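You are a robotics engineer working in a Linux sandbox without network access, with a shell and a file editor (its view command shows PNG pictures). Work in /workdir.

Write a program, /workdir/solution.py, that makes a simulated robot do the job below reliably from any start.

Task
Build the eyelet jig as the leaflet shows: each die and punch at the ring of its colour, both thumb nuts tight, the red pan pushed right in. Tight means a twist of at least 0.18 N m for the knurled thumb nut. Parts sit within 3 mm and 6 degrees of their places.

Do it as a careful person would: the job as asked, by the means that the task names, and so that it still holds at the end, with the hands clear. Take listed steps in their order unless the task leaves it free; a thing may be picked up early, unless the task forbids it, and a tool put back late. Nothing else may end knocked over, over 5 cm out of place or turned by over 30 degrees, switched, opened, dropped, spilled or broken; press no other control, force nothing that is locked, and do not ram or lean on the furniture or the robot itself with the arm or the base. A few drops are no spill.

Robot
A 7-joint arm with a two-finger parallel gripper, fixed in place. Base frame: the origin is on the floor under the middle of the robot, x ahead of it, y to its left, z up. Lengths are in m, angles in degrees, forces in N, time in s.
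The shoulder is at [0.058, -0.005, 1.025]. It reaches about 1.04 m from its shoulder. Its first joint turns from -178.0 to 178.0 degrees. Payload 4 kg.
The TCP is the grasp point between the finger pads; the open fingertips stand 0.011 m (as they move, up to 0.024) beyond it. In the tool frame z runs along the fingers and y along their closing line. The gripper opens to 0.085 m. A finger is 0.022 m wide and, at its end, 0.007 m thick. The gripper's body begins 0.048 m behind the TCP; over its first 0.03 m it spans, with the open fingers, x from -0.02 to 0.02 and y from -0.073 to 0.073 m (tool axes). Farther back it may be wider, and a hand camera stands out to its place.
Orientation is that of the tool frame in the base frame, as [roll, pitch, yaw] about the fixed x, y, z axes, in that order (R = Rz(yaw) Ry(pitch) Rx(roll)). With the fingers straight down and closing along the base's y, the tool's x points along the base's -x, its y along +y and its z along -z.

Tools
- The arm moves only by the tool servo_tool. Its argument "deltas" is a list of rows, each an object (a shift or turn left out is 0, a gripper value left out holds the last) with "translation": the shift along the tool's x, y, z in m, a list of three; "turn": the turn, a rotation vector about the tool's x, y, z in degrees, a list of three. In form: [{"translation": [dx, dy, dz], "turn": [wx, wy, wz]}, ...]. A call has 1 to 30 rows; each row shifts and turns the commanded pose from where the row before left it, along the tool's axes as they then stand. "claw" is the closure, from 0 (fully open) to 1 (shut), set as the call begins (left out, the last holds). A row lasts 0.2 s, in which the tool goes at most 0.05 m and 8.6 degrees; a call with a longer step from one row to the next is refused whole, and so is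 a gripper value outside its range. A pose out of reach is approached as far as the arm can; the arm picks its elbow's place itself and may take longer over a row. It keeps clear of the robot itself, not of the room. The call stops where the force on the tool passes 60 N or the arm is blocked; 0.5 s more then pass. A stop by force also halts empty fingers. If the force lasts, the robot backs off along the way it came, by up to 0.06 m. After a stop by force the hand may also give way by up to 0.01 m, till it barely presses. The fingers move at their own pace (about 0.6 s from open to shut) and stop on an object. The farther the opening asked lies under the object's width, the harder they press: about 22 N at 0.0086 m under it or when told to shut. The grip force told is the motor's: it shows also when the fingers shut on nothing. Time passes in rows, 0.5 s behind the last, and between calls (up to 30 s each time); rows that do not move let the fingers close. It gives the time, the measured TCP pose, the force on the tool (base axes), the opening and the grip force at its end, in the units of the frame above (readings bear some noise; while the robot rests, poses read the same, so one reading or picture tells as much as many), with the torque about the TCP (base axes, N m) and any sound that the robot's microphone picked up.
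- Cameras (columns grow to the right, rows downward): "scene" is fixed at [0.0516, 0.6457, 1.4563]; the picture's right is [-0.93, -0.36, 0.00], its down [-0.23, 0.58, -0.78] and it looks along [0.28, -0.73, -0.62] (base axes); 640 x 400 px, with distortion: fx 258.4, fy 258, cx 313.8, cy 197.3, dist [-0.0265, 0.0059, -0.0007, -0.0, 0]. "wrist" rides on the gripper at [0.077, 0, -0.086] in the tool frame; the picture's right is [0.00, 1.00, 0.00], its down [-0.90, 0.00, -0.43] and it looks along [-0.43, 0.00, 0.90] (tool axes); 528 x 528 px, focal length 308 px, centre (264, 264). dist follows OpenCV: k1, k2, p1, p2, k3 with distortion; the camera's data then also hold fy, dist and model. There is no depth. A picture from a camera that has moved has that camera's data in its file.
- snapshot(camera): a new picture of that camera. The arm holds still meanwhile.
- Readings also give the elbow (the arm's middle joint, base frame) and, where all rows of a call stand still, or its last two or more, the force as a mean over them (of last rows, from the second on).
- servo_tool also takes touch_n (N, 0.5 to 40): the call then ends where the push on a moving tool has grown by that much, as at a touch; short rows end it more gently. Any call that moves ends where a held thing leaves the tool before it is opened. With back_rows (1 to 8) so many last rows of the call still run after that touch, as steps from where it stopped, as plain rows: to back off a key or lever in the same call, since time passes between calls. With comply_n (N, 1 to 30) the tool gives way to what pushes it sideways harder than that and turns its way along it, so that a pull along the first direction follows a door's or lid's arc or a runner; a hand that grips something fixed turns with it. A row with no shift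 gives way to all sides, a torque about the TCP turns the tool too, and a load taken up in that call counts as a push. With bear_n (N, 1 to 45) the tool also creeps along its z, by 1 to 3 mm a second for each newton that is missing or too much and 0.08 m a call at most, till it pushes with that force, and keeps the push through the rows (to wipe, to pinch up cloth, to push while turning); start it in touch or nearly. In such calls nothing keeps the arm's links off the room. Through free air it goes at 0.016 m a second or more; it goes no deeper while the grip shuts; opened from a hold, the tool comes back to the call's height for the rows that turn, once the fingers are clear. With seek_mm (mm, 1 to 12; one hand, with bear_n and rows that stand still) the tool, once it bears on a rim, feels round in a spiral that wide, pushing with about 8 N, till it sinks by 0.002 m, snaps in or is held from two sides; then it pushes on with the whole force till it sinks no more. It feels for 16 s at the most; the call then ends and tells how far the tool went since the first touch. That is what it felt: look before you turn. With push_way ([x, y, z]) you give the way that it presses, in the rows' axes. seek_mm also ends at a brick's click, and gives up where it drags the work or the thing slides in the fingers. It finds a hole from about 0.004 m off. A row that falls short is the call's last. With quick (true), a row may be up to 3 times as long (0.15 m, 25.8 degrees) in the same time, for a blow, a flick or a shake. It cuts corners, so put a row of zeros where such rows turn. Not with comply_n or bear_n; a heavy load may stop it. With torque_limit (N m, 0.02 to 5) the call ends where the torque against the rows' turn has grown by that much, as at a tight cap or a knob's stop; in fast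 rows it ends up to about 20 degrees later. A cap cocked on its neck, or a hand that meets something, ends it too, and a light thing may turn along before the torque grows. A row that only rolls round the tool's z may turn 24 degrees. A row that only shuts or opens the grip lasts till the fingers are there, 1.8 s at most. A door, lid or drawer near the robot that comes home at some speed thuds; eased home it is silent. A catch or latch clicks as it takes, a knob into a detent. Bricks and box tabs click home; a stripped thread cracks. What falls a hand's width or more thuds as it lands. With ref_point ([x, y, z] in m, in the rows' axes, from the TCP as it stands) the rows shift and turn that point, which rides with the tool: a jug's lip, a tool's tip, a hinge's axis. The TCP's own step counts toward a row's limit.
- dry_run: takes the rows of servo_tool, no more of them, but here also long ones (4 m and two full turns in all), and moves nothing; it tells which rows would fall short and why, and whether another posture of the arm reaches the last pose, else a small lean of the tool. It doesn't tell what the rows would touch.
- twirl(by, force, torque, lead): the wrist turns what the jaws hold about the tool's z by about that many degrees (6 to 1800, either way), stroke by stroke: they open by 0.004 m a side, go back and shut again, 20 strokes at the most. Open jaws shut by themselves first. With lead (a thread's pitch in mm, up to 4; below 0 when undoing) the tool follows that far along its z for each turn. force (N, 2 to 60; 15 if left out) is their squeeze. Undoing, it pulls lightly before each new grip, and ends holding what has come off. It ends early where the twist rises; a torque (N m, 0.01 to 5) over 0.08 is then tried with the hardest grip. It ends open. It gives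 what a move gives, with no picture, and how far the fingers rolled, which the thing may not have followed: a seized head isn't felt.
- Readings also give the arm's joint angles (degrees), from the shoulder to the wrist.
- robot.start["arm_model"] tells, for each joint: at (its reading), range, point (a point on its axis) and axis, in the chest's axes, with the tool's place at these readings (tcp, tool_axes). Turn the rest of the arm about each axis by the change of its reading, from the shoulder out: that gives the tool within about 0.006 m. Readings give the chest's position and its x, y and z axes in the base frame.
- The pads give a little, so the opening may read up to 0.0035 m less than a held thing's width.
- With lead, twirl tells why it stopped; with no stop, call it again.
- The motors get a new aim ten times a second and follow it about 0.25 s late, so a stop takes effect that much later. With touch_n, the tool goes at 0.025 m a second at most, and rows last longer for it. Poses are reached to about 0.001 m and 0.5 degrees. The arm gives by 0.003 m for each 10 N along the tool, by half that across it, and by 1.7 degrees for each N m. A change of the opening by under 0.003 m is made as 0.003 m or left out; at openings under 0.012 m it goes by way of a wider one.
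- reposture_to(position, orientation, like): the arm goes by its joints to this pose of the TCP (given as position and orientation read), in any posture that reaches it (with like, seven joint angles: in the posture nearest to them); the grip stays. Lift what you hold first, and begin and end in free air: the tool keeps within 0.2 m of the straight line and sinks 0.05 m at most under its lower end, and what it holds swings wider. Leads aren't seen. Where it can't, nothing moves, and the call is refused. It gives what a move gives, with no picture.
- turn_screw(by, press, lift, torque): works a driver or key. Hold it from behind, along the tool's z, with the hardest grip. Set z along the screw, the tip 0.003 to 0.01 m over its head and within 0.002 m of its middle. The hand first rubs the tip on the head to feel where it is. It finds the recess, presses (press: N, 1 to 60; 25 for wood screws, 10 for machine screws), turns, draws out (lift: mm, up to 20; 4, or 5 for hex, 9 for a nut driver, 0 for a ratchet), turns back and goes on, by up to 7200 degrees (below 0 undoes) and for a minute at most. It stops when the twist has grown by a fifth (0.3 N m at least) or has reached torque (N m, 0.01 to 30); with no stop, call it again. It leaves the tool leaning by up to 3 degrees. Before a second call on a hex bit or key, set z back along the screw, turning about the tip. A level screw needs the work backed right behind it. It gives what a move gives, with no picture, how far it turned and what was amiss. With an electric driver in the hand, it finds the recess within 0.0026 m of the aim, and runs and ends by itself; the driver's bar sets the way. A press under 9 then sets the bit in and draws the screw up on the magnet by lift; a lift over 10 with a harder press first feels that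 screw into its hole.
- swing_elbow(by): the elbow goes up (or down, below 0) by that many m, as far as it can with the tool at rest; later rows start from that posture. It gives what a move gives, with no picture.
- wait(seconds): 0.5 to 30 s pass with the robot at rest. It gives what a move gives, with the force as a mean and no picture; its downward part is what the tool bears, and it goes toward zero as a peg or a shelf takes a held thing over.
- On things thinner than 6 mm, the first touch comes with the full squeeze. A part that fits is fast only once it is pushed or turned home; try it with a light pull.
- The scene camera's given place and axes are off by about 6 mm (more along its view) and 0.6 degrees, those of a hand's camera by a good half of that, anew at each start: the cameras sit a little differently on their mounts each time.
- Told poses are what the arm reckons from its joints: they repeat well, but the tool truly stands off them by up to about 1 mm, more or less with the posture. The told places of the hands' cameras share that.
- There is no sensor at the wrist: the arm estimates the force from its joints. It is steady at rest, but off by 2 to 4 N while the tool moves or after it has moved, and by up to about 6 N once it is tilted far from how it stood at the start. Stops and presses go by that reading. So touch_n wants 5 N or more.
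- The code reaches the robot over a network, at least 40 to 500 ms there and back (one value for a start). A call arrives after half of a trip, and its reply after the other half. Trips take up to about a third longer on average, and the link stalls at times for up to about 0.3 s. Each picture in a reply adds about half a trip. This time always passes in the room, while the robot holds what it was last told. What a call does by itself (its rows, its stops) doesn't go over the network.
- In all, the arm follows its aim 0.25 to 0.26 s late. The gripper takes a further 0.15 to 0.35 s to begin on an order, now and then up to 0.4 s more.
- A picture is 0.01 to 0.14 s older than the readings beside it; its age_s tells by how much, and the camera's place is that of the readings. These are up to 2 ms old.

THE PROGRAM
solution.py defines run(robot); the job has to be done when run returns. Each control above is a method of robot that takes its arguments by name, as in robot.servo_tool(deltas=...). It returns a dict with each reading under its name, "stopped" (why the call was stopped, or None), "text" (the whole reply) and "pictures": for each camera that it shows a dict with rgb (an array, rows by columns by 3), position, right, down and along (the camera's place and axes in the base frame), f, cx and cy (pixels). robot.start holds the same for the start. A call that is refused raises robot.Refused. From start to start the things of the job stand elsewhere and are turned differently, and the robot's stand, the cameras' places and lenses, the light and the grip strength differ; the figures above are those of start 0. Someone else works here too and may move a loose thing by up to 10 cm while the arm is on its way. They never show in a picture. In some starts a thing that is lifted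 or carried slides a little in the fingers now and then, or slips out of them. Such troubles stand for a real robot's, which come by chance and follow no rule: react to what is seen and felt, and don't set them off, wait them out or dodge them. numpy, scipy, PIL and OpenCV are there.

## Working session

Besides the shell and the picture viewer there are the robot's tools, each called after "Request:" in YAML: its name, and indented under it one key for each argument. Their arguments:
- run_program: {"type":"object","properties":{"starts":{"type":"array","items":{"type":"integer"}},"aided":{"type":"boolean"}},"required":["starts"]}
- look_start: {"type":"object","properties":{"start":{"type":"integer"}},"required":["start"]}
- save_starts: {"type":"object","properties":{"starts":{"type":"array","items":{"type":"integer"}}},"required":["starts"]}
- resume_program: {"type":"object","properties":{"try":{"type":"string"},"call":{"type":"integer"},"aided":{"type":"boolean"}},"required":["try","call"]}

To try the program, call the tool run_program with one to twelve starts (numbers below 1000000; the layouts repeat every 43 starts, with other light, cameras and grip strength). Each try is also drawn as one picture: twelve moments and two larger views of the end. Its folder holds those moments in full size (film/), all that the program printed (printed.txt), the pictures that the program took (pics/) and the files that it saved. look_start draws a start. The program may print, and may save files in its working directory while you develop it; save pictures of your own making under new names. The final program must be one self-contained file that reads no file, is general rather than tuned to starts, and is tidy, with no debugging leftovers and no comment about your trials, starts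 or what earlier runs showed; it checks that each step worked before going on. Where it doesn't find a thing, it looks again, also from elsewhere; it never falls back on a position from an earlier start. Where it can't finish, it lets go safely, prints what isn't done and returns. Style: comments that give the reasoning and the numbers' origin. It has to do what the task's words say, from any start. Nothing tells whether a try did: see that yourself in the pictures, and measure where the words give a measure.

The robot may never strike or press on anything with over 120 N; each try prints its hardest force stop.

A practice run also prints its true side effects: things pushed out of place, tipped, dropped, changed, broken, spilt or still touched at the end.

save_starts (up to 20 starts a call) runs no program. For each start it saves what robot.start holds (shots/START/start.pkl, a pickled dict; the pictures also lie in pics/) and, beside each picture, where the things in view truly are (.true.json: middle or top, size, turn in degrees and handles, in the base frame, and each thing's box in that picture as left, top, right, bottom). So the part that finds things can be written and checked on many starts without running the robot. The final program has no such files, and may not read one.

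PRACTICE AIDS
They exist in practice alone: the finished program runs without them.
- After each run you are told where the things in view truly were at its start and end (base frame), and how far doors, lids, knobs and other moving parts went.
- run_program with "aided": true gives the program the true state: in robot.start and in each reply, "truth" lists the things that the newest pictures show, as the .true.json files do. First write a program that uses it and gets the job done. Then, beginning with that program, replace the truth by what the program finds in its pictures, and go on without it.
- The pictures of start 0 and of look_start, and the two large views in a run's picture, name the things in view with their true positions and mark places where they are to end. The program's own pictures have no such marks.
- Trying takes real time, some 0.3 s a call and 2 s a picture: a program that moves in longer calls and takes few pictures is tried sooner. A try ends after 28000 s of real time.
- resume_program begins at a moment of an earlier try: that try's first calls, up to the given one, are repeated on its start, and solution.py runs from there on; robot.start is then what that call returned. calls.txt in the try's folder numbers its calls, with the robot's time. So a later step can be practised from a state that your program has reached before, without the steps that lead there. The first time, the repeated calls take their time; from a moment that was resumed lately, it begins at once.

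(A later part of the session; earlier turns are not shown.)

```bash
cd /workdir; cat src/a_base.py src/b_kit.py src/c_view.py
```

```text
import functools
import itertools
import math

import cv2
import numpy as np
from scipy import ndimage
from scipy.spatial import KDTree
from scipy.spatial.transform import Rotation

MM = 0.001
UP = np.array([0.0, 0.0, 1.0])


# ---------------------------------------------------------------------------
# Geometry
# ---------------------------------------------------------------------------

def rot(axis, degrees):
    """Rotation matrix about axis 0, 1 or 2."""
    c, s = math.cos(math.radians(degrees)), math.sin(math.radians(degrees))
    i, j = (axis + 1) % 3, (axis + 2) % 3
    m = np.eye(3)
    m[i, i], m[i, j], m[j, i], m[j, j] = c, -s, s, c
    return m


def turned(vector):
    """Rotation matrix of a rotation vector in radians."""
    return cv2.Rodrigues(np.array(vector, float))[0]


def turn_of(matrix):
    return Rotation.from_matrix(matrix).as_rotvec()


def wrap(degrees):
    return (degrees + 180.0) % 360.0 - 180.0


def bearing(vector):
    return math.degrees(math.atan2(vector[1], vector[0]))


def level(degrees):
    """The level unit vector of a bearing."""
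    return rot(2, degrees)[:, 0]


def norm(vector):
    return float(np.linalg.norm(vector))


def tool_frame(heading, tilt=0.0):
    """Fingers down with the camera toward `heading`; a positive tilt raises the camera."""
    return rot(2, heading) @ rot(1, -tilt) @ np.diag([1.0, -1.0, -1.0])


def lattice(*axes):
    """All combinations of the values given for each axis, one to a row."""
    return np.stack(np.meshgrid(*axes, indexing="ij"), -1).reshape(-1, len(axes)).astype(float)


def spread(reach, step):
    count = int(round(reach / step))
    return np.arange(-count, count + 1) * step


class Shape:
    """A rigid body made of upright cylinders and boxes, with the edges that a camera sees.

    Sizes are given in mm. A cylinder is (x, y, radius, z0, z1), a box (x0, x1, y0, y1, z0, z1),
    a ring (x, y, radius, z) and a line its two ends. Points are set along the edges every `step`
    and over the boxes' faces every `mesh`.
    """

    def __init__(self, cylinders=(), boxes=(), rings=(), lines=(), step=2.0, mesh=9.0):
        self.cylinders = np.array(cylinders, float).reshape(-1, 5) * MM
        self.boxes = np.array(boxes, float).reshape(-1, 3, 2) * MM
        self.step = step * MM
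        points, tangents = [np.zeros((0, 3))], [np.zeros((0, 3))]
        for x, y, radius, z in rings:
            a = np.linspace(0, 2 * np.pi, max(16, int(2 * np.pi * radius / step)), endpoint=False)
            points.append(np.c_[x + radius * np.cos(a), y + radius * np.sin(a), 0 * a + z] * MM)
            tangents.append(np.c_[-np.sin(a), np.cos(a), 0 * a])
        for ends in lines:
            a, b = np.array(ends, float) * MM
            count = max(2, int(norm(b - a) / self.step))
            points.append(a + np.outer((np.arange(count) + 0.5) / count, b - a))
            tangents.append(np.tile((b - a) / norm(b - a), (count, 1)))
        self.points, self.tangents = np.vstack(points), np.vstack(tangents)
        self.pieces = self._pieces(mesh * MM)
        self.skin = np.vstack(self.pieces)
        self.widest = max(self.pieces, key=lambda piece: np.ptp(piece[:, :2], axis=0).prod()).mean(0)
        low, high = self.skin.min(0), self.skin.max(0)
        self.middle, self.radius = (low + high) / 2, norm(high - low) / 2

    def _pieces(self, mesh):
        """Points on each cylinder and box, close enough together to stand for it in a clash."""
        pieces = []
        for x, y, radius, z0, z1 in self.cylinders:
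            a, z = lattice(np.arange(12) * np.pi / 6,
                           np.linspace(z0, z1, 2 + int((z1 - z0) / max(radius, 8 * MM)))).T
            pieces.append(np.c_[x + radius * np.cos(a), y + radius * np.sin(a), z])
        for box in self.boxes:
            grid = lattice(*[np.linspace(lo, hi, 2 + int((hi - lo) / mesh)) for lo, hi in box])
            pieces.append(grid[(np.isclose(grid, box[:, 0]) | np.isclose(grid, box[:, 1])).any(1)])
        return pieces

    def edges(self, eye):
        """Edge points and their directions, with the cylinders' outlines as seen from `eye`."""
        points, tangents = [self.points], [self.tangents]
        for x, y, radius, z0, z1 in self.cylinders:
            away = math.hypot(eye[0] - x, eye[1] - y)
            if away > 3 * radius:
                count = max(2, int((z1 - z0) / self.step))
                z = z0 + (z1 - z0) * (np.arange(count) + 0.5) / count
                for side in (-1, 1):
                    a = math.atan2(eye[1] - y, eye[0] - x) + side * math.acos(radius / away)
                    points.append(np.c_[0 * z + x + radius * math.cos(a),
                                        0 * z + y + radius * math.sin(a), z])
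                    tangents.append(np.tile(UP, (count, 1)))
        return np.vstack(points), np.vstack(tangents)

    def hides(self, points, eye, grow):
        """Which sight lines from the points to the eye pass through the body, grown by `grow`."""
        ray = eye - points
        ray[np.abs(ray) < 1e-9] = 1e-9
        hidden = np.zeros(len(points), bool)
        for box in self.boxes:
            a, b = (box[:, 0] - grow - points) / ray, (box[:, 1] + grow - points) / ray
            hidden |= np.maximum(np.minimum(a, b).max(1), 0) < np.maximum(a, b).min(1)
        square = (ray[:, :2] ** 2).sum(1)
        for x, y, radius, z0, z1 in self.cylinders:
            off = points[:, :2] - (x, y)
            nearest = -(off * ray[:, :2]).sum(1) / square
            half = nearest ** 2 - ((off ** 2).sum(1) - (radius + grow) ** 2) / square
            half = np.sqrt(np.maximum(half, 0))
            a, b = (z0 - grow - points[:, 2]) / ray[:, 2], (z1 + grow - points[:, 2]) / ray[:, 2]
            enter = np.maximum(np.maximum(np.minimum(a, b), nearest - half), 0)
            hidden |= enter < np.minimum(np.maximum(a, b), nearest + half)
        return hidden

    def distance(self, points):
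        """Distance of each point from the body; below zero inside it."""
        def signed(*outs):
            outside = np.sqrt(sum(np.maximum(out, 0) ** 2 for out in outs))
            return (outside + np.minimum(functools.reduce(np.maximum, outs), 0)).min(0, initial=9)

        px, py, pz = points = np.ascontiguousarray(points.T)
        x, y, radius, z0, z1 = self.cylinders.T[..., None]
        low, high = self.boxes.T[..., None]
        return np.minimum(signed(np.hypot(px - x, py - y) - radius, np.maximum(z0 - pz, pz - z1)),
                          signed(*np.maximum(low - points[:, None], points[:, None] - high)))


def box_lines(x0, x1, y0, y1, z0, z1, trim=1.5):
    """The twelve edges of a box, short of its corners by `trim`."""
    lines = [((x0 + trim, y, z), (x1 - trim, y, z)) for y in (y0, y1) for z in (z0, z1)]
    lines += [((x, y0 + trim, z), (x, y1 - trim, z)) for x in (x0, x1) for z in (z0, z1)]
    if z1 - z0 > 4 * trim:
        lines += [((x, y, z0 + trim), (x, y, z1 - trim)) for x in (x0, x1) for y in (y0, y1)]
    return lines


def lathed(sections, rings=()):
    """A round part from its (radius, z0, z1) sections and further (radius, z) rings."""
    rims = [(radius, z) for radius, z0, z1 in sections for z in (z0, z1)]
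    return Shape(cylinders=[(0, 0, *section) for section in sections],
                 rings=[(0, 0, *ring) for ring in rims + list(rings)], step=1.5)


class Thing:
    """A shape at a pose. Its origin is the middle of its foot when it stands upright."""

    def __init__(self, kind, p, R=None, colour=None, shape=None):
        self.kind, self.colour, self.shape = kind, colour, shape or SHAPES[kind]
        self.p, self.R = np.array(p, float), np.eye(3) if R is None else R

    def __str__(self):
        return f"{self.colour} {self.kind}" if self.kind in ("die", "punch") else self.kind

    def at(self, p, R=None):
        return Thing(self.kind, p, self.R if R is None else R, self.colour, self.shape)

    def world(self, points):
        return np.asarray(points) @ self.R.T + self.p

    def local(self, points):
        return (np.asarray(points) - self.p) @ self.R

    def distance(self, points):
        return self.shape.distance(self.local(points))

    @property
    def middle(self):
        return self.world(self.shape.middle)

    @property
    def skin(self):
        return self.world(self.shape.skin)

    @property
    def yaw(self):
        return bearing(self.R[:, 0])

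    @property
    def tilt(self):
        return math.degrees(math.acos(np.clip(self.R[2, 2], -1, 1)))


# ---------------------------------------------------------------------------
# The kit. All sizes (mm) are measured on the parts.
# ---------------------------------------------------------------------------

# The base's x runs along its studs, from the brass ring to the black one; the pan's slot opens
# toward -y, behind an apron that is level with the slot's floor.
BASE_TOP, STUD_TOP, STUD_X, RING_X, SLOT_FACE, APRON_TOP = 36, 94, 66, 19, -37.5, 5
BASE_BODY = (-85, 85, -37.5, 37.5, 0, BASE_TOP)
APRON = (-34, 34, -62, -37.5, 0, APRON_TOP)
# The pan's origin is under the middle of its tray, its handle points toward -y.
TRAY = (-29, 29, -31, 31, 0, 14.5)
HANDLE = (-5.7, 5.7, -55.7, -31, 0, 14)
BRIDGE = (-82, 82, -14, 14, 0, 16)
BLOCK = (-45, 45, -45, 45, 0, 24)

PAN_HOME = (0, -5.2, APRON_TOP)  # against the back of its slot

SHAPES = {
    "base": Shape(
        cylinders=[(x, 0, *section) for x in (-STUD_X, STUD_X)
                   for section in ((4.7, BASE_TOP, 82), (3.1, 82, STUD_TOP))],
        boxes=[BASE_BODY, APRON],
        rings=[(x, 0, radius, BASE_TOP) for x in (-RING_X, RING_X) for radius in (16.6, 7.0)],
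        lines=box_lines(*BASE_BODY) + box_lines(*APRON), step=3.0),
    "pan": Shape(
        boxes=[(-29, 29, -31, 31, 0, 2), (-29, -27, -31, 31, 0, 14.5), (27, 29, -31, 31, 0, 14.5),
               (-29, 29, -31, -29, 0, 14.5), (-29, 29, 29, 31, 0, 14.5), HANDLE],
        lines=(box_lines(*TRAY, trim=4) + box_lines(*HANDLE)
               + box_lines(-27, 27, -29, 29, 2, 14.5, trim=4)[1:8:2])),
    "bridge": Shape(
        boxes=[BRIDGE], lines=box_lines(*BRIDGE), step=3.0,
        rings=[(side * x, 0, radius, z) for side in (-1, 1) for z in (0, 16)
               for x, radius in ((STUD_X, 5.15), (RING_X, 6.0))]),
    "block": Shape(boxes=[BLOCK], lines=box_lines(*BLOCK), step=3.0),
    "die": lathed([(6.4, 0, 11), (10.8, 11, 20.7)], rings=[(2.6, 20.7)]),
    "punch": lathed([(5.4, 0, 52.5), (9.8, 52.5, 63.5)]),
    "spacer": lathed([(9.2, 0, 29.8)], rings=[(5.35, 0), (5.35, 29.8)]),
    "nut": lathed([(8, 0, 5), (12.7, 5, 14)], rings=[(4.3, 0), (4.3, 14)]),
}
LARGE = ("base", "block", "pan", "bridge")  # all other kinds are round

# The hand, in the tool frame. The pads end 24 mm beyond the TCP when shut and swing back on
# 57 mm links to 11 mm when open (the robot's data); the rest is measured from the side.
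PAD_HALF = 11 * MM
OPEN = 0.085
CAMERA = np.array([0.077, 0.0, -0.086])


def fingertip(width):
    swing = max(width / 2 - 0.0063, 0.0)
    return 0.024 - 0.057 + math.sqrt(0.057 ** 2 - swing ** 2)


def finger_boxes(width):
    """Boxes (mm) round the fingers and their links at an opening."""
    inner, tip = width / 2 / MM, fingertip(width) / MM
    steps = [(11, 7.5, tip - 9, tip), (11, 13.5, tip - 28, tip - 9), (15, 17, tip - 42, tip - 28),
             (19, 31, tip - 56, tip - 42)]
    boxes = [(-x, x, *sorted((side * inner, side * (inner + thick))), z0, z1)
             for x, thick, z0, z1 in steps for side in (-1, 1)]
    span = min(75, inner + 48)
    boxes += [(-19, 19, *sorted((side * inner, side * span)), -48, tip - 56) for side in (-1, 1)]
    return boxes + [(-20, 20, -75, 75, -95, -48)]


@functools.cache
def hand_shape(width):
    """The whole hand up to the wrist joint, with 6 mm to spare round the camera and fittings."""
    fittings = [(59, 106, -23, 23, -131, -74), (35, 91, -51, 51, -181, -129),
                (-61, -35, -24, 24, -141, -79)]
    return Shape(boxes=finger_boxes(width) + fittings, cylinders=[(0, 0, 48, -340, -89)])


def hand(p, R, width):
    return Thing("hand", p, R, shape=hand_shape(round(width, 3)))


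# ---------------------------------------------------------------------------
# Pictures, and fitting shapes to their edges
# ---------------------------------------------------------------------------

EDGE = 0.035  # slope of log brightness per pixel that counts as half an edge; grain is a third

# Colours are judged against the green bench in the same picture, which cancels exposure and cast.
# Each hue is (log red - log green, log blue - log green) less the bench's, measured on the parts.
GREEN, BLUE, RED, WOOD, BRASS, GREY, BROWN, DARK, SEEN = (1 << bit for bit in range(9))
HUES = {GREEN: (0.0, 0.0), BLUE: (0.0, 0.2), RED: (0.7, 0.07), WOOD: (0.33, -0.19),
        BRASS: (0.32, -0.6), GREY: (0.145, 0.115), BROWN: (0.3, 0.0)}


def sample(image, pixels):
    """Look-up at an (n, m, 2) array of pixels; flags are not blended."""
    blend = cv2.INTER_NEAREST if image.dtype == np.uint16 else cv2.INTER_LINEAR
    return cv2.remap(image, pixels.astype(np.float32), None, blend, borderMode=cv2.BORDER_CONSTANT)


class View:
    """A wrist picture. `mount` is the camera's error on its bracket, shared by all views:
    a shift (m) and a turn (rad) in the camera's own axes."""

    def __init__(self, picture, tool_p, tool_R, width, mount):
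        self.rgb = picture["rgb"]
        self.told_eye = np.array(picture["position"], float)
        self.told_axes = np.array([picture["right"], picture["down"], picture["along"]], float).T
        self.focal = np.array([picture["f"], picture.get("fy", picture["f"])])
        self.centre = np.array([picture["cx"], picture["cy"]]) - 0.5
        self.radial = picture.get("dist", (0.0, 0.0))[:2]
        self.tool_p, self.tool_R, self.mount = tool_p, tool_R, mount
        # The logarithm makes an edge as strong in shadow as in light; the offset tames grain.
        self.log = cv2.GaussianBlur(np.log(self.rgb.astype(np.float32) + 25), (0, 0), 0.8)
        self.clear = self._clear_of_fingers(width)
        self.grain, self.flags = self._edge_directions(), self._colours()

    @property
    def eye(self):
        return self.told_eye + self.told_axes @ self.mount[:3]

    @property
    def axes(self):
        return self.told_axes @ turned(self.mount[3:])

    def project(self, points):
        seen = (points - self.eye) @ self.axes
        flat = seen[..., :2] / np.maximum(seen[..., 2:], 0.01)
        if any(self.radial):
            r2 = np.minimum((flat ** 2).sum(-1, keepdims=True), 2.0)
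            flat = flat * (1 + self.radial[0] * r2 + self.radial[1] * r2 ** 2)
        return flat * self.focal + self.centre

    def _clear_of_fingers(self, width):
        clear = np.zeros(self.rgb.shape[:2], np.float32)
        clear[4:-4, 4:-4] = 1
        # Until the mount is known, the fingers may stand some millimetres off in the picture.
        margin = np.array([-1.0, 1.0]) * (1.0 if self.mount.any() else 5.0)
        for box in np.reshape(finger_boxes(width), (-1, 3, 2)):
            corners = lattice(*(box + margin)) * MM @ self.tool_R.T + self.tool_p
            cv2.fillConvexPoly(clear, cv2.convexHull(self.project(corners).astype(np.int32)), 0)
        return clear

    def _edge_directions(self):
        """At each pixel (cos 2a, sin 2a) of the edge's normal; zero where the picture is flat."""
        dx = cv2.Sobel(self.log, -1, 1, 0, scale=0.125)
        dy = cv2.Sobel(self.log, -1, 0, 1, scale=0.125)
        xx, yy, xy = (dx * dx).sum(2), (dy * dy).sum(2), (dx * dy).sum(2)
        return np.dstack([xx - yy, 2 * xy]) / (xx + yy + EDGE ** 2)[..., None]

    def _colours(self):
        """At each pixel the flag of the nearest hue, and whether it is dark."""
        hue = self.log[..., ::2] - self.log[..., 1:2]
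        bench = (hue.max(2) < 0) & (hue.sum(2) < -0.16) & (self.clear > 0)
        if bench.sum() < 500:
            return np.zeros(bench.shape, np.uint16)
        hue -= np.median(hue[bench], axis=0)
        light = self.log[..., 1] - np.median(self.log[bench, 1])
        misfit = [((hue - np.float32(centre)) ** 2).sum(2) for centre in HUES.values()]
        flags = np.array(list(HUES))[np.argmin(misfit, axis=0)]
        # Burnt-out and very dark pixels have lost the cast, so they only look blue.
        flags[(flags == BLUE) & ((light > 0.25) | (light < -1.0))] = GREY
        # Black parts are under half as bright as the bench.
        flags |= DARK * ((light < -0.55) & (flags & (GREEN | GREY | BROWN) > 0))
        return ((flags | SEEN) * self.clear).astype(np.uint16)

    def shows(self, point):
        return sample(self.clear, self.project(point)[None, None])[0, 0] > 0.99

    def cover(self, things, grow=0):
        """The pixels that the things fill, grown by some pixels."""
        covered = np.zeros(self.flags.shape, np.uint8)
        for thing in things:
            for piece in thing.shape.pieces:
                pixels = np.clip(np.round(self.project(thing.world(piece))), -5000, 5000)
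                cv2.fillConvexPoly(covered, cv2.convexHull(pixels.astype(np.int32)), 1)
        return cv2.dilate(covered, np.ones((2 * grow + 1,) * 2, np.uint8)) > 0

    def unhidden(self, points, thing, others):
        """Which of these points of the thing none of the others hides."""
        eye, shown = self.eye, np.ones(len(points), bool)
        ray = (thing.middle - eye) / norm(thing.middle - eye)
        for other in others:
            toward = other.middle - eye
            aside = norm(toward - ray * (toward @ ray))
            if other is not thing and aside < other.shape.radius + thing.shape.radius:
                shown &= ~other.shape.hides(other.local(points), other.local(eye), -0.25 * MM)
        return shown

    def outline(self, thing, others=()):
        """The thing's edge points in sight (its own frame) and their normals in the picture."""
        eye = self.eye
        points, tangents = thing.shape.edges(thing.local(eye))
        shown = ~thing.shape.hides(points, thing.local(eye), -0.25 * MM)
        points, tangents = points[shown], tangents[shown]
        placed = thing.world(points)
        pixels = self.project(placed)
        along = self.project(thing.world(points + tangents * MM)) - pixels
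        length = np.linalg.norm(along, axis=1)
        # An edge that points at the camera has no direction in the picture.
        full = self.focal[0] * MM / np.linalg.norm(placed - eye, axis=1)
        shown = (sample(self.clear, pixels[None])[0] > 0.99) & (length > 0.35 * full)
        shown &= self.unhidden(placed, thing, others)
        normals = along[shown, ::-1] * (1, -1) / length[shown, None]
        return points[shown], normals

    def find_edges(self, pixels, normals, reach):
        """The strongest edge within `reach` pixels along each normal: its offset and weight."""
        steps = spread(reach + 1, 0.5)
        profile = sample(self.log, pixels[:, None] + normals[:, None] * steps[:, None])
        slope = np.linalg.norm(profile[:, 2:] - profile[:, :-2], axis=2)
        inner, steps = slope[:, 1:-1], steps[2:-2]
        peaks = (inner >= slope[:, :-2]) & (inner >= slope[:, 2:])
        best = (peaks * inner * np.exp(-0.7 * (steps / reach) ** 2)).argmax(1)
        rows = np.arange(len(best))
        left, top, right = slope[rows, best], slope[rows, best + 1], slope[rows, best + 2]
        offset = steps[best] + 0.25 * (right - left) / np.maximum(2 * top - left - right, 1e-6)
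        weight = peaks[rows, best] * top ** 2 / (top ** 2 + (2 * EDGE) ** 2)
        return np.clip(offset, -reach - 1, reach + 1), weight


def agreement(thing, views, others=(), shifts=np.zeros((1, 3)), doubt=10):
    """How well the thing's edges lie on edges of the pictures (0 to 1), for each shift.
    So many points as `doubt` count as misses, so that a scrap of edge proves little."""
    total, count = np.zeros(len(shifts)), 0
    for view in views:
        points, normals = view.outline(thing, others)
        if len(points) > 5:
            grain = sample(view.grain, view.project(thing.world(points) + shifts[:, None]))
            total += grain[..., 0] @ (normals[:, 0] ** 2 - normals[:, 1] ** 2)
            total += grain[..., 1] @ (2 * normals[:, 0] * normals[:, 1])
            count += len(points)
    return total / (count + doubt)


def matches(thing, views, others, reach):
    """For each view: edge points of the thing, the pixels where they show, normals, weights."""
    found = []
    for view in views:
        points, normals = view.outline(thing, others)
        if len(points) > 5:
            pixels = view.project(thing.world(points))
            offset, weight = view.find_edges(pixels, normals, reach)
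            found.append((view, points, pixels + normals * offset[:, None], normals, weight))
    return found


def moved(thing, change):
    """The thing shifted by change[:3] and turned about its middle by change[3:]."""
    R = turned(change[3:6]) @ thing.R
    return thing.at(thing.middle + change[:3] - R @ thing.shape.middle, R)


def settle_on(thing, found, freedom, scale, mount_freedom=None):
    """Least squares of the matched edges. The columns of `freedom` are the ways in which the
    pose may change, each as long as that change is likely to be; so for the camera's mount."""
    mount = found[0][0].mount
    start, count = mount.copy(), freedom.shape[1]
    weight = np.concatenate([match[4] for match in found])

    def misses(x):
        if mount_freedom is not None:
            mount[:] = start + mount_freedom @ x[count:]
        trial = moved(thing, freedom @ x[:count])
        return np.concatenate([((view.project(trial.world(points)) - pixels) * normals).sum(1)
                               for view, points, pixels, normals, _ in found])

    x = np.zeros(count + (0 if mount_freedom is None else mount_freedom.shape[1]))
    miss = misses(x)
    slope = np.array([(misses(x + 0.01 * unit) - miss) / 0.01 for unit in np.eye(len(x))]).T
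    for width in (3 * scale, 2 * scale, scale, scale):
        # Cauchy weights drop edges that belong to something else.
        w = weight / (1 + (miss / width) ** 2)
        x -= np.linalg.solve(slope.T @ (slope * w[:, None]) + np.eye(len(x)),
                             slope.T @ (w * miss) + x)
        miss = misses(x)
    return moved(thing, freedom @ x[:count])


def freedom_of(x=5.0, y=5.0, z=0.0, tip=0.0, yaw=5.0):
    """Likely errors of a pose, in mm and degrees, as the columns that settle_on takes."""
    sizes = np.r_[np.array([x, y, z]) * MM, np.radians([tip, tip, yaw])]
    return np.diag(sizes)[:, sizes > 0]


def refine(thing, views, others=(), freedom=freedom_of(), reaches=(3.0, 2.0, 1.5)):
    """The pose near the given one at which the thing's edges fit the pictures best."""
    others = [other for other in others if other is not thing]
    for reach in reaches:
        found = matches(thing, views, others, reach)
        if found:
            thing = settle_on(thing, found, freedom, reach / 3)
    return thing
```

```bash
cd /workdir; cat src/d_find.py
```

```text
# ---------------------------------------------------------------------------
# Finding the parts
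# ---------------------------------------------------------------------------

# The flags that a part's pixels carry. Steel is grey where it faces the ceiling and dark where
# it mirrors the bench.
PAINT = {"blue": BLUE, "red": RED, "wood": WOOD, "brass": BRASS, "black": DARK, "steel": GREY | DARK}

# How each kind can come to rest: its tilt, and the bearings worth trying. A die on its side stands
# on its head's rim, or leans on its shank's end too, at 68 degrees; a punch leans so at 85.
ROUND, HALF, FULL = [0], range(0, 180, 5), range(0, 360, 10)
RESTS = {"base": [(0, FULL)], "block": [(0, HALF[:18])], "pan": [(0, FULL)],
         "bridge": [(0, HALF), (90, HALF)], "punch": [(0, ROUND), (85, FULL)],
         "die": [(0, ROUND), (180, ROUND), (68, FULL[::2]), (90, FULL[::2])],
         "spacer": [(0, ROUND), (90, HALF[::3])],
         "nut": [(0, ROUND), (180, ROUND), (90, FULL[::2])]}
# Heights (mm) at which a part can stand on another: the block has deep and shallow holes.
FLOORS = {"pan": (3, 14), "block": (5, 13, 24), "base": (APRON_TOP, BASE_TOP), "bridge": (16,)}


def at_rest(kind, colour, tilt):
    """The part tilted about its x, with its middle over the origin and its lowest point at z = 0."""
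    thing = Thing(kind, np.zeros(3), rot(0, tilt), colour)
    return thing.at(-np.r_[thing.middle[:2], thing.skin[:, 2].min()])


@functools.cache
def stencil(kind, tilt, yaw, cell):
    """A filter that takes the mean over a resting part's plan, less the mean over a rim round it."""
    model = at_rest(kind, None, tilt)
    steps = spread(model.shape.radius + 4 * cell, cell)
    below = model.local(lattice(steps, steps, [-0.01]) @ rot(2, yaw))
    plan = model.shape.hides(below, model.local(100 * UP), 0).reshape(len(steps), -1)
    rim = ndimage.distance_transform_edt(~plan)
    rim = (rim > 1) & (rim <= 4)
    return np.float32(plan / plan.sum() - rim / rim.sum())


class Chart:
    """The pictures laid over each other on level planes above a square of the bench."""

    def __init__(self, views, centre, reach, without=(), cell=2 * MM, yaw=0.0):
        """The pixels that the things `without` fill are left out."""
        self.views, self.cell, self.centre, self.R = views, cell, centre, rot(2, yaw)
        self.steps = spread(reach, cell)
        self.cells = lattice(self.steps, self.steps, [0]) @ self.R.T + centre
        self.cells = self.cells.reshape(len(self.steps), -1, 3)
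        self.flags = [view.flags * ~view.cover(without, 2) for view in views]
        self.layers = {}

    def layer(self, height):
        """Each picture's flags on the plane at about this height."""
        height = round(height / (4 * MM)) * 4 * MM
        if height not in self.layers:
            self.layers[height] = np.array([sample(flags, view.project(self.cells + UP * height))
                                            for view, flags in zip(self.views, self.flags)])
        return self.layers[height]

    def index(self, points):
        return (((points - self.centre) @ self.R - self.steps[0]) / self.cell)[..., :2]

    def read(self, values, points):
        """What a map over these cells holds under each point."""
        index = np.moveaxis(self.index(points), -1, 0)
        return ndimage.map_coordinates(values, index, order=1, mode="nearest")

    def share(self, paint, height=0.0):
        """For each cell, the share of the pictures that show this paint there. It is near one
        only inside a thing of that paint: what lies higher or lower is smeared."""
        flags = self.layer(height)
        return ((flags & paint > 0).sum(0) / ((flags > 0).sum(0) + 0.5)).astype(np.float32)

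    def candidates(self, kind, colour, tilt, yaws, count, rise=0.0):
        """The likeliest (score, pose) of a resting part: its paint in its plan and not round it."""
        model = at_rest(kind, colour, tilt)
        model = model.at(model.p + UP * rise)
        share = self.share(PAINT[colour], model.world(model.shape.widest)[2])
        scores = [cv2.filter2D(share, -1, stencil(kind, tilt, yaw, self.cell),
                               borderType=cv2.BORDER_REPLICATE) for yaw in yaws]
        best, which = np.max(scores, axis=0), np.argmax(scores, axis=0)
        found = []
        for _ in range(count):
            cell = np.unravel_index(best.argmax(), best.shape)
            if best[cell] < 0.2:
                break
            turn = rot(2, yaws[which[cell]])
            found.append((best[cell], model.at(self.cells[cell] + turn @ model.p, turn @ model.R)))
            best[np.linalg.norm(self.cells - self.cells[cell], axis=2) < 12 * MM] = 0
        return found


def showing(thing, views, count=8):
    """The nearest views that have the thing in the picture."""
    views = [view for view in views if view.shows(thing.middle)]
    return sorted(views, key=lambda view: norm(view.eye - thing.middle))[:count]


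def fit(thing, views, others=(), reach=4 * MM, turns=(0,), freedom=freedom_of()):
    """Searches round a pose for the thing's edges. Returns how well they agree, and the pose."""
    others = [other for other in others if other is not thing]
    shifts = lattice(spread(reach, MM), spread(reach, MM), [0])
    trials = [moved(thing, np.r_[0, 0, 0, 0, 0, math.radians(turn)]) for turn in turns]
    scores = np.array([agreement(trial, views, others, shifts) for trial in trials])
    turn, shift = np.unravel_index(scores.argmax(), scores.shape)
    thing = refine(trials[turn].at(trials[turn].p + shifts[shift]), views, others, freedom)
    return agreement(thing, views, others)[0], thing


def fit_held(part, view, others, width):
    """The same for a part between the pads, where it can slide and turn about their line.

    One picture hardly shows a shift along the line of sight, so a part that is not where it was
    gripped is sought where its weight would take it. A slide has to explain the picture
    clearly better than staying put does, and a turn clearly better than either.
    """
    y, z = view.tool_R.T[1:]
    down, across = np.cross(y, np.cross(y, UP)), np.cross(y, UP)
    slides = lattice(np.arange(-2, 21), spread(3, 1)) * MM
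    shifts, pivot = slides @ np.array([down, across]), view.tool_p + z * (fingertip(width) - 6 * MM)
    shifting = np.vstack([np.c_[down * 0.6, across * 0.6, y * 0.5] * MM, np.zeros((3, 3))])

    def search(pitches, freedom):
        turns = [turned(y * math.radians(pitch)) for pitch in pitches]
        trials = [part.at(pivot + turn @ (part.p - pivot), turn @ part.R) for turn in turns]
        scores = np.array([agreement(trial, [view], others, shifts, 50) for trial in trials])
        turn, shift = np.unravel_index((scores - 15 * np.abs(slides[:, 1])).argmax(), scores.shape)
        return refine(trials[turn].at(trials[turn].p + shifts[shift]), [view], others, freedom)

    poses = [refine(part, [view], others, shifting), search([0], shifting),
             search(spread(40, 4), np.c_[shifting, np.r_[0, 0, 0, y * math.radians(2)]])]
    steady, slid, swung = (agreement(pose, [view], others, doubt=50)[0] for pose in poses)
    found = poses[2 if swung > max(steady, slid) + 0.065 else int(slid > steady + 0.05)]
    return agreement(found, [view], others)[0], found


def paint_share(thing, views, others, paint):
    """The share of the thing's visible points that carry these flags."""
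    inner = np.vstack([0.7 * piece + 0.3 * piece.mean(0) for piece in thing.shape.pieces])
    inner, flags = thing.world(inner), [np.zeros(0, np.uint16)]
    for view in views:
        shown = view.unhidden(inner, thing, others)
        flags.append(sample(view.flags, view.project(inner)[None])[0, shown])
    flags = np.concatenate(flags)
    return np.count_nonzero(flags & paint) / (np.count_nonzero(flags) + 1)


def sharpness(part):
    """How much of the usual agreement to expect. The faces of a nut on its rim mirror the bench."""
    return 0.7 if part.kind == "nut" and abs(part.R[2, 2]) < 0.5 else 1.0


def recognised(score, part, views, others):
    """Edges that agree well are proof enough; else the part's colour has to be there too."""
    return score > 0.62 or (score > 0.45 * sharpness(part)
                            and paint_share(part, views, others, PAINT[part.colour]) > 0.3)


def gap(part, other):
    """How far the part's skin and axis are from the other thing; below zero inside it."""
    axis = part.world(np.linspace(0, 2, 5)[:, None] * part.shape.middle * UP)
    return min(other.distance(np.vstack([part.skin, axis])).min(), part.distance(other.middle[None])[0])


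def fits_among(part, others, bench_z, props=1, slack=0.0):
    """Whether the part can be there: sunk in nothing, and touching so many things or the bench.

    Heights are good to 3 mm and a leaflet's place to 6 mm; it is too steep to be the only prop.
    The block's shape is solid, so its holes are allowed for.
    """
    sunk = {"die": 13 * MM, "punch": 21 * MM}.get(part.kind, 0) if part.tilt < 10 else 0
    kinds = np.array(["bench"] + [other.kind for other in others])
    gaps = np.array([part.skin[:, 2].min() - bench_z] + [gap(part, other) for other in others])
    errors = np.where(kinds == "leaflet", 6, 3) * MM + slack
    touched = kinds[gaps < errors + 2 * MM]
    return ((gaps > -errors - sunk * (kinds == "block")).all() and len(touched) >= props
            and (touched != "leaflet").any())


def stands_on(part, stand):
    return stand.distance(np.r_[part.middle[:2], stand.p[2]][None])[0] < MM


def grounded(part, views, others, bench_z):
    """The part set on the floor under it, and whether there is one: pictures give its height to
    2 mm only. A flat part may also lie with one end on something."""
    if part.kind in ("pan", "bridge"):
        leaning = refine(part, views, others, freedom_of(z=3, tip=5), (4.0, 3.0, 2.0, 1.5))
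        if (agreement(leaning, views, others)[0] > agreement(part, views, others)[0] + 0.08
                or any(gap(part, other) < -MM for other in others)):
            return leaning, True
    floors = [floor * MM for stand in others if stands_on(part, stand)
              for floor in FLOORS.get(stand.kind, ())]
    error = min((part.skin[:, 2].min() - bench_z - floor for floor in floors or [0]), key=abs)
    if abs(error) > 2.5 * MM:
        return part, False
    return refine(part.at(part.p - UP * error), views, others, reaches=(2.0, 1.5)), True


def askew(part):
    """Whether the part has to be laid flat before its pose is sure enough to fit it in. Pictures
    give a flat part's lean to 3 degrees only, and don't tell the ends of a nut on its rim."""
    return part.kind in LARGE and abs((part.tilt + 45) % 90 - 45) > 0.5 or sharpness(part) < 1


def propose(chart, wanted, known, count, bench_z):
    """(agreement, part) for each pose on the chart's floor at which a wanted part may be."""
    proposals = []
    for kind, colour in sorted(set(wanted)):
        for tilt, yaws in RESTS[kind]:
            upright, large = yaws is ROUND, kind in LARGE
            # A short part's plan tells its bearing only roughly, and hardly which end is which.
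            turns = (ROUND if upright else spread(6, 2) if large or kind == "punch"
                     else np.r_[spread(30, 10), spread(30, 10) + 180])
            for blot, part in chart.candidates(kind, colour, tilt, yaws,
                                               count if upright else 2 + count // 3):
                views = showing(part, chart.views)
                score, part = fit(part, views, known, (7 if large else 4) * MM, turns,
                                  freedom_of(z=0 if large else 3, tip=8 if 0 < tilt < 180 else 0))
                least = 0.45 * (sharpness(part) if blot > 0.45 else 1)
                if score > least and paint_share(part, views, known, PAINT[colour]) > 0.4:
                    # A nut on its head looks like an upright one but for its height, and one
                    # picture alone is easily fooled by something else that is round.
                    part, level_floor = grounded(part, views, known, bench_z)
                    score = agreement(part, views, known)[0] - 0.1 * (not level_floor)
                    proposals.append((score * (0.7 if len(views) < 3 else 1), part))
    return proposals


def propose_leaning(chart, kind, colour, known, foreign):
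    """The same for a round part that leans on something or lies across it. Patches of its paint at
    any height up to the studs' tell where its head may be; then every direction is tried."""
    head, bench_z, proposals, tried = SHAPES[kind].widest, chart.centre[2], [], []
    seeds = [seed for height in np.arange(8, STUD_TOP + 12, 8) * MM
             for seed in chart.candidates(kind, colour, 0, ROUND, 20, height - head[2])
             if not foreign(seed[1])]
    step, shifts = 12 if kind == "punch" else 20, lattice(spread(4, 2), spread(4, 2), spread(6, 3)) * MM
    turns = [rot(2, yaw) @ rot(0, tilt) for yaw, tilt in lattice(range(0, 360, step), range(10, 180, step))]
    for _, seed in sorted(seeds, key=lambda seed: -seed[0]):
        centre, views = seed.world(head), showing(seed, chart.views, 4)
        near = [thing for thing in known if thing.distance(centre[None])[0] < 2 * seed.shape.radius]
        if (len(tried) == 8 or len(views) < 3 or any(norm(centre - there) < 12 * MM for there in tried)
                or min([thing.distance(centre[None])[0] for thing in near], default=0) < 3 * MM):
            continue
        trials = [seed.at(centre - turn @ head, turn) for turn in turns]
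        trials = [trial for trial in trials if fits_among(trial, near, bench_z, 1, 6 * MM)]
        tried += [centre] * bool(trials)
        scores = [agreement(trial, views, near, shifts) for trial in trials]
        for trial, score in sorted(zip(trials, scores), key=lambda pair: -pair[1].max())[:5]:
            part = refine(trial.at(trial.p + shifts[score.argmax()]), views, near,
                          freedom_of(z=5, tip=10, yaw=10), (4.0, 3.0, 3.0, 2.0, 1.5))
            score = agreement(part, views, near)[0]
            if (score > 0.5 and paint_share(part, views, near, PAINT[colour]) > 0.4
                    and fits_among(part, near, bench_z, 1 + (part.skin[:, 2].min() < bench_z + 3 * MM))):
                # So much freedom gains a wrong pose some agreement too.
                proposals.append((score - 0.04, part))
    return proposals


def find_parts(views, centre, reach, wanted, known, ground=None):
    """The wanted (kind, colour)s within reach of a point of the bench, as far as they show.

    Large parts come first, since they hide or carry small ones. True poses agree to 0.6 and more,
    a part taken for its like or the wrong way up to a fifth less, so the best claim wins.
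    """
    wanted, found = list(wanted), []
    chart = Chart(views, centre, reach, [thing for thing in known if thing.kind == "leaflet"])

    def foreign(part):
        """Deeper among strange things than a small part's own blot on the map would be."""
        return ground and part.kind not in LARGE and ground.depth(part.middle) > 18 * MM

    def resting(large):
        kinds = [(kind, colour) for kind, colour in wanted if (kind in LARGE) == large]
        proposals = propose(chart, kinds, known + found, 20, centre[2])
        for stand in known + found:
            for floor in FLOORS.get(stand.kind, ()) if showing(stand, views) else ():
                if floor > 6:
                    top = Chart(showing(stand, views), stand.p + UP * floor * MM, stand.shape.radius)
                    proposals += propose(top, kinds, known + found, 4, centre[2])
        return proposals

    def claim(proposals, least=0.0):
        for score, part in sorted(proposals, key=lambda proposal: -proposal[0]):
            if (score > least and (part.kind, part.colour) in wanted and not foreign(part)
                    and fits_among(part, known + found, centre[2])):
                wanted.remove((part.kind, part.colour))
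                found.append(part)

    claim(resting(large=True))
    small = resting(large=False)
    claim(small, 0.6)
    claim(small + [proposal for kind, colour in sorted(set(wanted)) if kind not in LARGE
                   for proposal in propose_leaning(chart, kind, colour, known + found, foreign)])
    return found


def spot_base(view):
    """The base in one picture, or None. Its known size tells how far below it the bench is."""
    seeds = []
    for depth in np.arange(0.25, 0.65, 0.02):
        centre = view.eye - view.axes[:, 2] * depth / view.axes[2, 2]
        seeds += Chart([view], centre, depth, cell=5 * MM).candidates("base", "blue", 0, FULL, 1)
    seeds = [seed for _, seed in sorted(seeds, key=lambda seed: -seed[0])[:5]]
    fits = [fit(seed, [view], (), 8 * MM, spread(6, 2), freedom_of(10, 10, 10)) for seed in seeds]
    score, base = max(fits, key=lambda found: found[0], default=(0, None))
    return base if score > 0.55 else None


def slab(kind, p, R, box):
    return Thing(kind, p, R, shape=Shape(boxes=[np.array(box) / MM], mesh=12))


def paper_feet(chart, way):
    """The cells at which most pictures step up to light grey, going toward the bearing `way`."""
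    steps, seen = 0, 0.5
    for view, flags in zip(chart.views, chart.flags):
        front, rear = (view.project(chart.cells + level(way) * side * 4 * MM) for side in (-1, 1))
        both = (sample(flags, front) > 0) & (sample(flags, rear) > 0)
        rise = (sample(view.log, rear) - sample(view.log, front))[..., 1]
        steps, seen = steps + (both & (rise > 0.15) & (sample(flags, rear) & GREY > 0)), seen + both
    return steps / seen > 0.55


def find_leaflets(views, base, azimuth):
    """The wall and the leaflets that lean before it, and the bearing toward them.

    They stand in a row behind the base. The longest straight foot gives the row's direction.
    """
    chart = Chart(views, base.p, 0.3, [base], cell=3 * MM)
    feet = chart.cells[paper_feet(chart, azimuth)] - base.p
    ways, bins = azimuth + spread(60, 0.25), np.arange(0.02, 0.3, MM)
    votes = np.array([np.histogram(feet @ level(way), bins)[0] for way in ways], float)
    votes = ndimage.gaussian_filter(votes, 3)
    way, at = np.unravel_index(votes.argmax(), votes.shape)
    back = ways[way]
    if votes[way, at] < 10:
        return [], azimuth
    chart = Chart(views, base.p + level(back) * bins[at], 0.6, [base], 3 * MM, back)
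    band = (chart.steps > -0.045) & (chart.steps < 0.06)
    feet = ndimage.binary_opening(paper_feet(chart, back)[band], np.ones((1, 10)))
    # Parts in front of a foot break it, but by less than the gap between two leaflets.
    runs = ndimage.binary_closing(feet.any(0), np.ones(11))
    runs = ndimage.label(ndimage.binary_opening(runs, np.ones(30)))[0]
    # A leaflet is 0.42 by 0.32 m and leans back by 30 degrees, its top close to the wall.
    found = [slab("wall", chart.centre, chart.R, (0.175, 0.3, -0.8, 0.8, 0, 0.6))]
    for (run,) in ndimage.find_objects(runs):
        foot = np.median(chart.steps[band][feet[:, run].argmax(0)][feet[:, run].any(0)])
        right, left = chart.steps[run][[0, -1]] + (-4 * MM, 4 * MM)
        unseen = max(0.42 - (left - right), 0)
        right, left = right - unseen * (right < 0), left + unseen * (left > 0)
        found.append(slab("leaflet", chart.centre + level(back) * foot, chart.R @ rot(1, 30),
                          (0, 0.06, right, left, 0, 0.33)))
    return found, back


class Ground:
    """What else is on the bench, as distance maps: `room` from strange things, which are taken to
    be 30 mm high, and `inland` from all that isn't green bench."""

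    HEIGHT = 30 * MM

    def __init__(self, views, centre, back, known):
        self.chart = chart = Chart(views, centre, 0.5, known, yaw=back)
        unseen = chart.share(SEEN) == 0
        under = np.zeros(unseen.shape, bool)
        for thing in known:
            if thing.kind in SHAPES:
                near = np.linalg.norm(chart.cells - thing.middle, axis=2) < thing.shape.radius + 0.03
                under[near] |= thing.distance(chart.cells[near] + UP * 5 * MM) < 0.02
        green = (chart.share(GREEN) > 0.3) | (unseen & under)
        # The next bench is plain grey, and the floor in front of the bench is no obstacle.
        flat = green | ndimage.binary_opening(chart.share(GREY) > 0.6, np.ones((20, 20)))
        flat[:np.argmax(green.sum(1) > 50) + 3] = True
        # Leaflets are known as they are; a part that rolls up to one must stay within reach.
        for leaflet in (thing for thing in known if thing.kind == "leaflet"):
            flat |= leaflet.distance(chart.cells.reshape(-1, 3)).reshape(flat.shape) < 12 * MM
        # Specks and the crack between the benches are under 12 mm wide.
        strange = ndimage.binary_opening(~flat, np.ones((6, 6)))
        self.room, self.skin = self._distance(strange), chart.cells[strange] + UP * self.HEIGHT
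        self.inland = self._distance(ndimage.binary_opening(~green, np.ones((4, 4))))

    def _distance(self, mask):
        edt = ndimage.distance_transform_edt
        return (edt(~mask) - edt(mask)) * self.chart.cell

    def from_edges(self, points):
        return self.chart.read(self.inland, points)

    def depth(self, point):
        return -self.chart.read(self.room, point[None])[0]

    def distance(self, points):
        above = points[:, 2] - self.chart.centre[2] - self.HEIGHT
        return np.maximum(self.chart.read(self.room, points), above)
```

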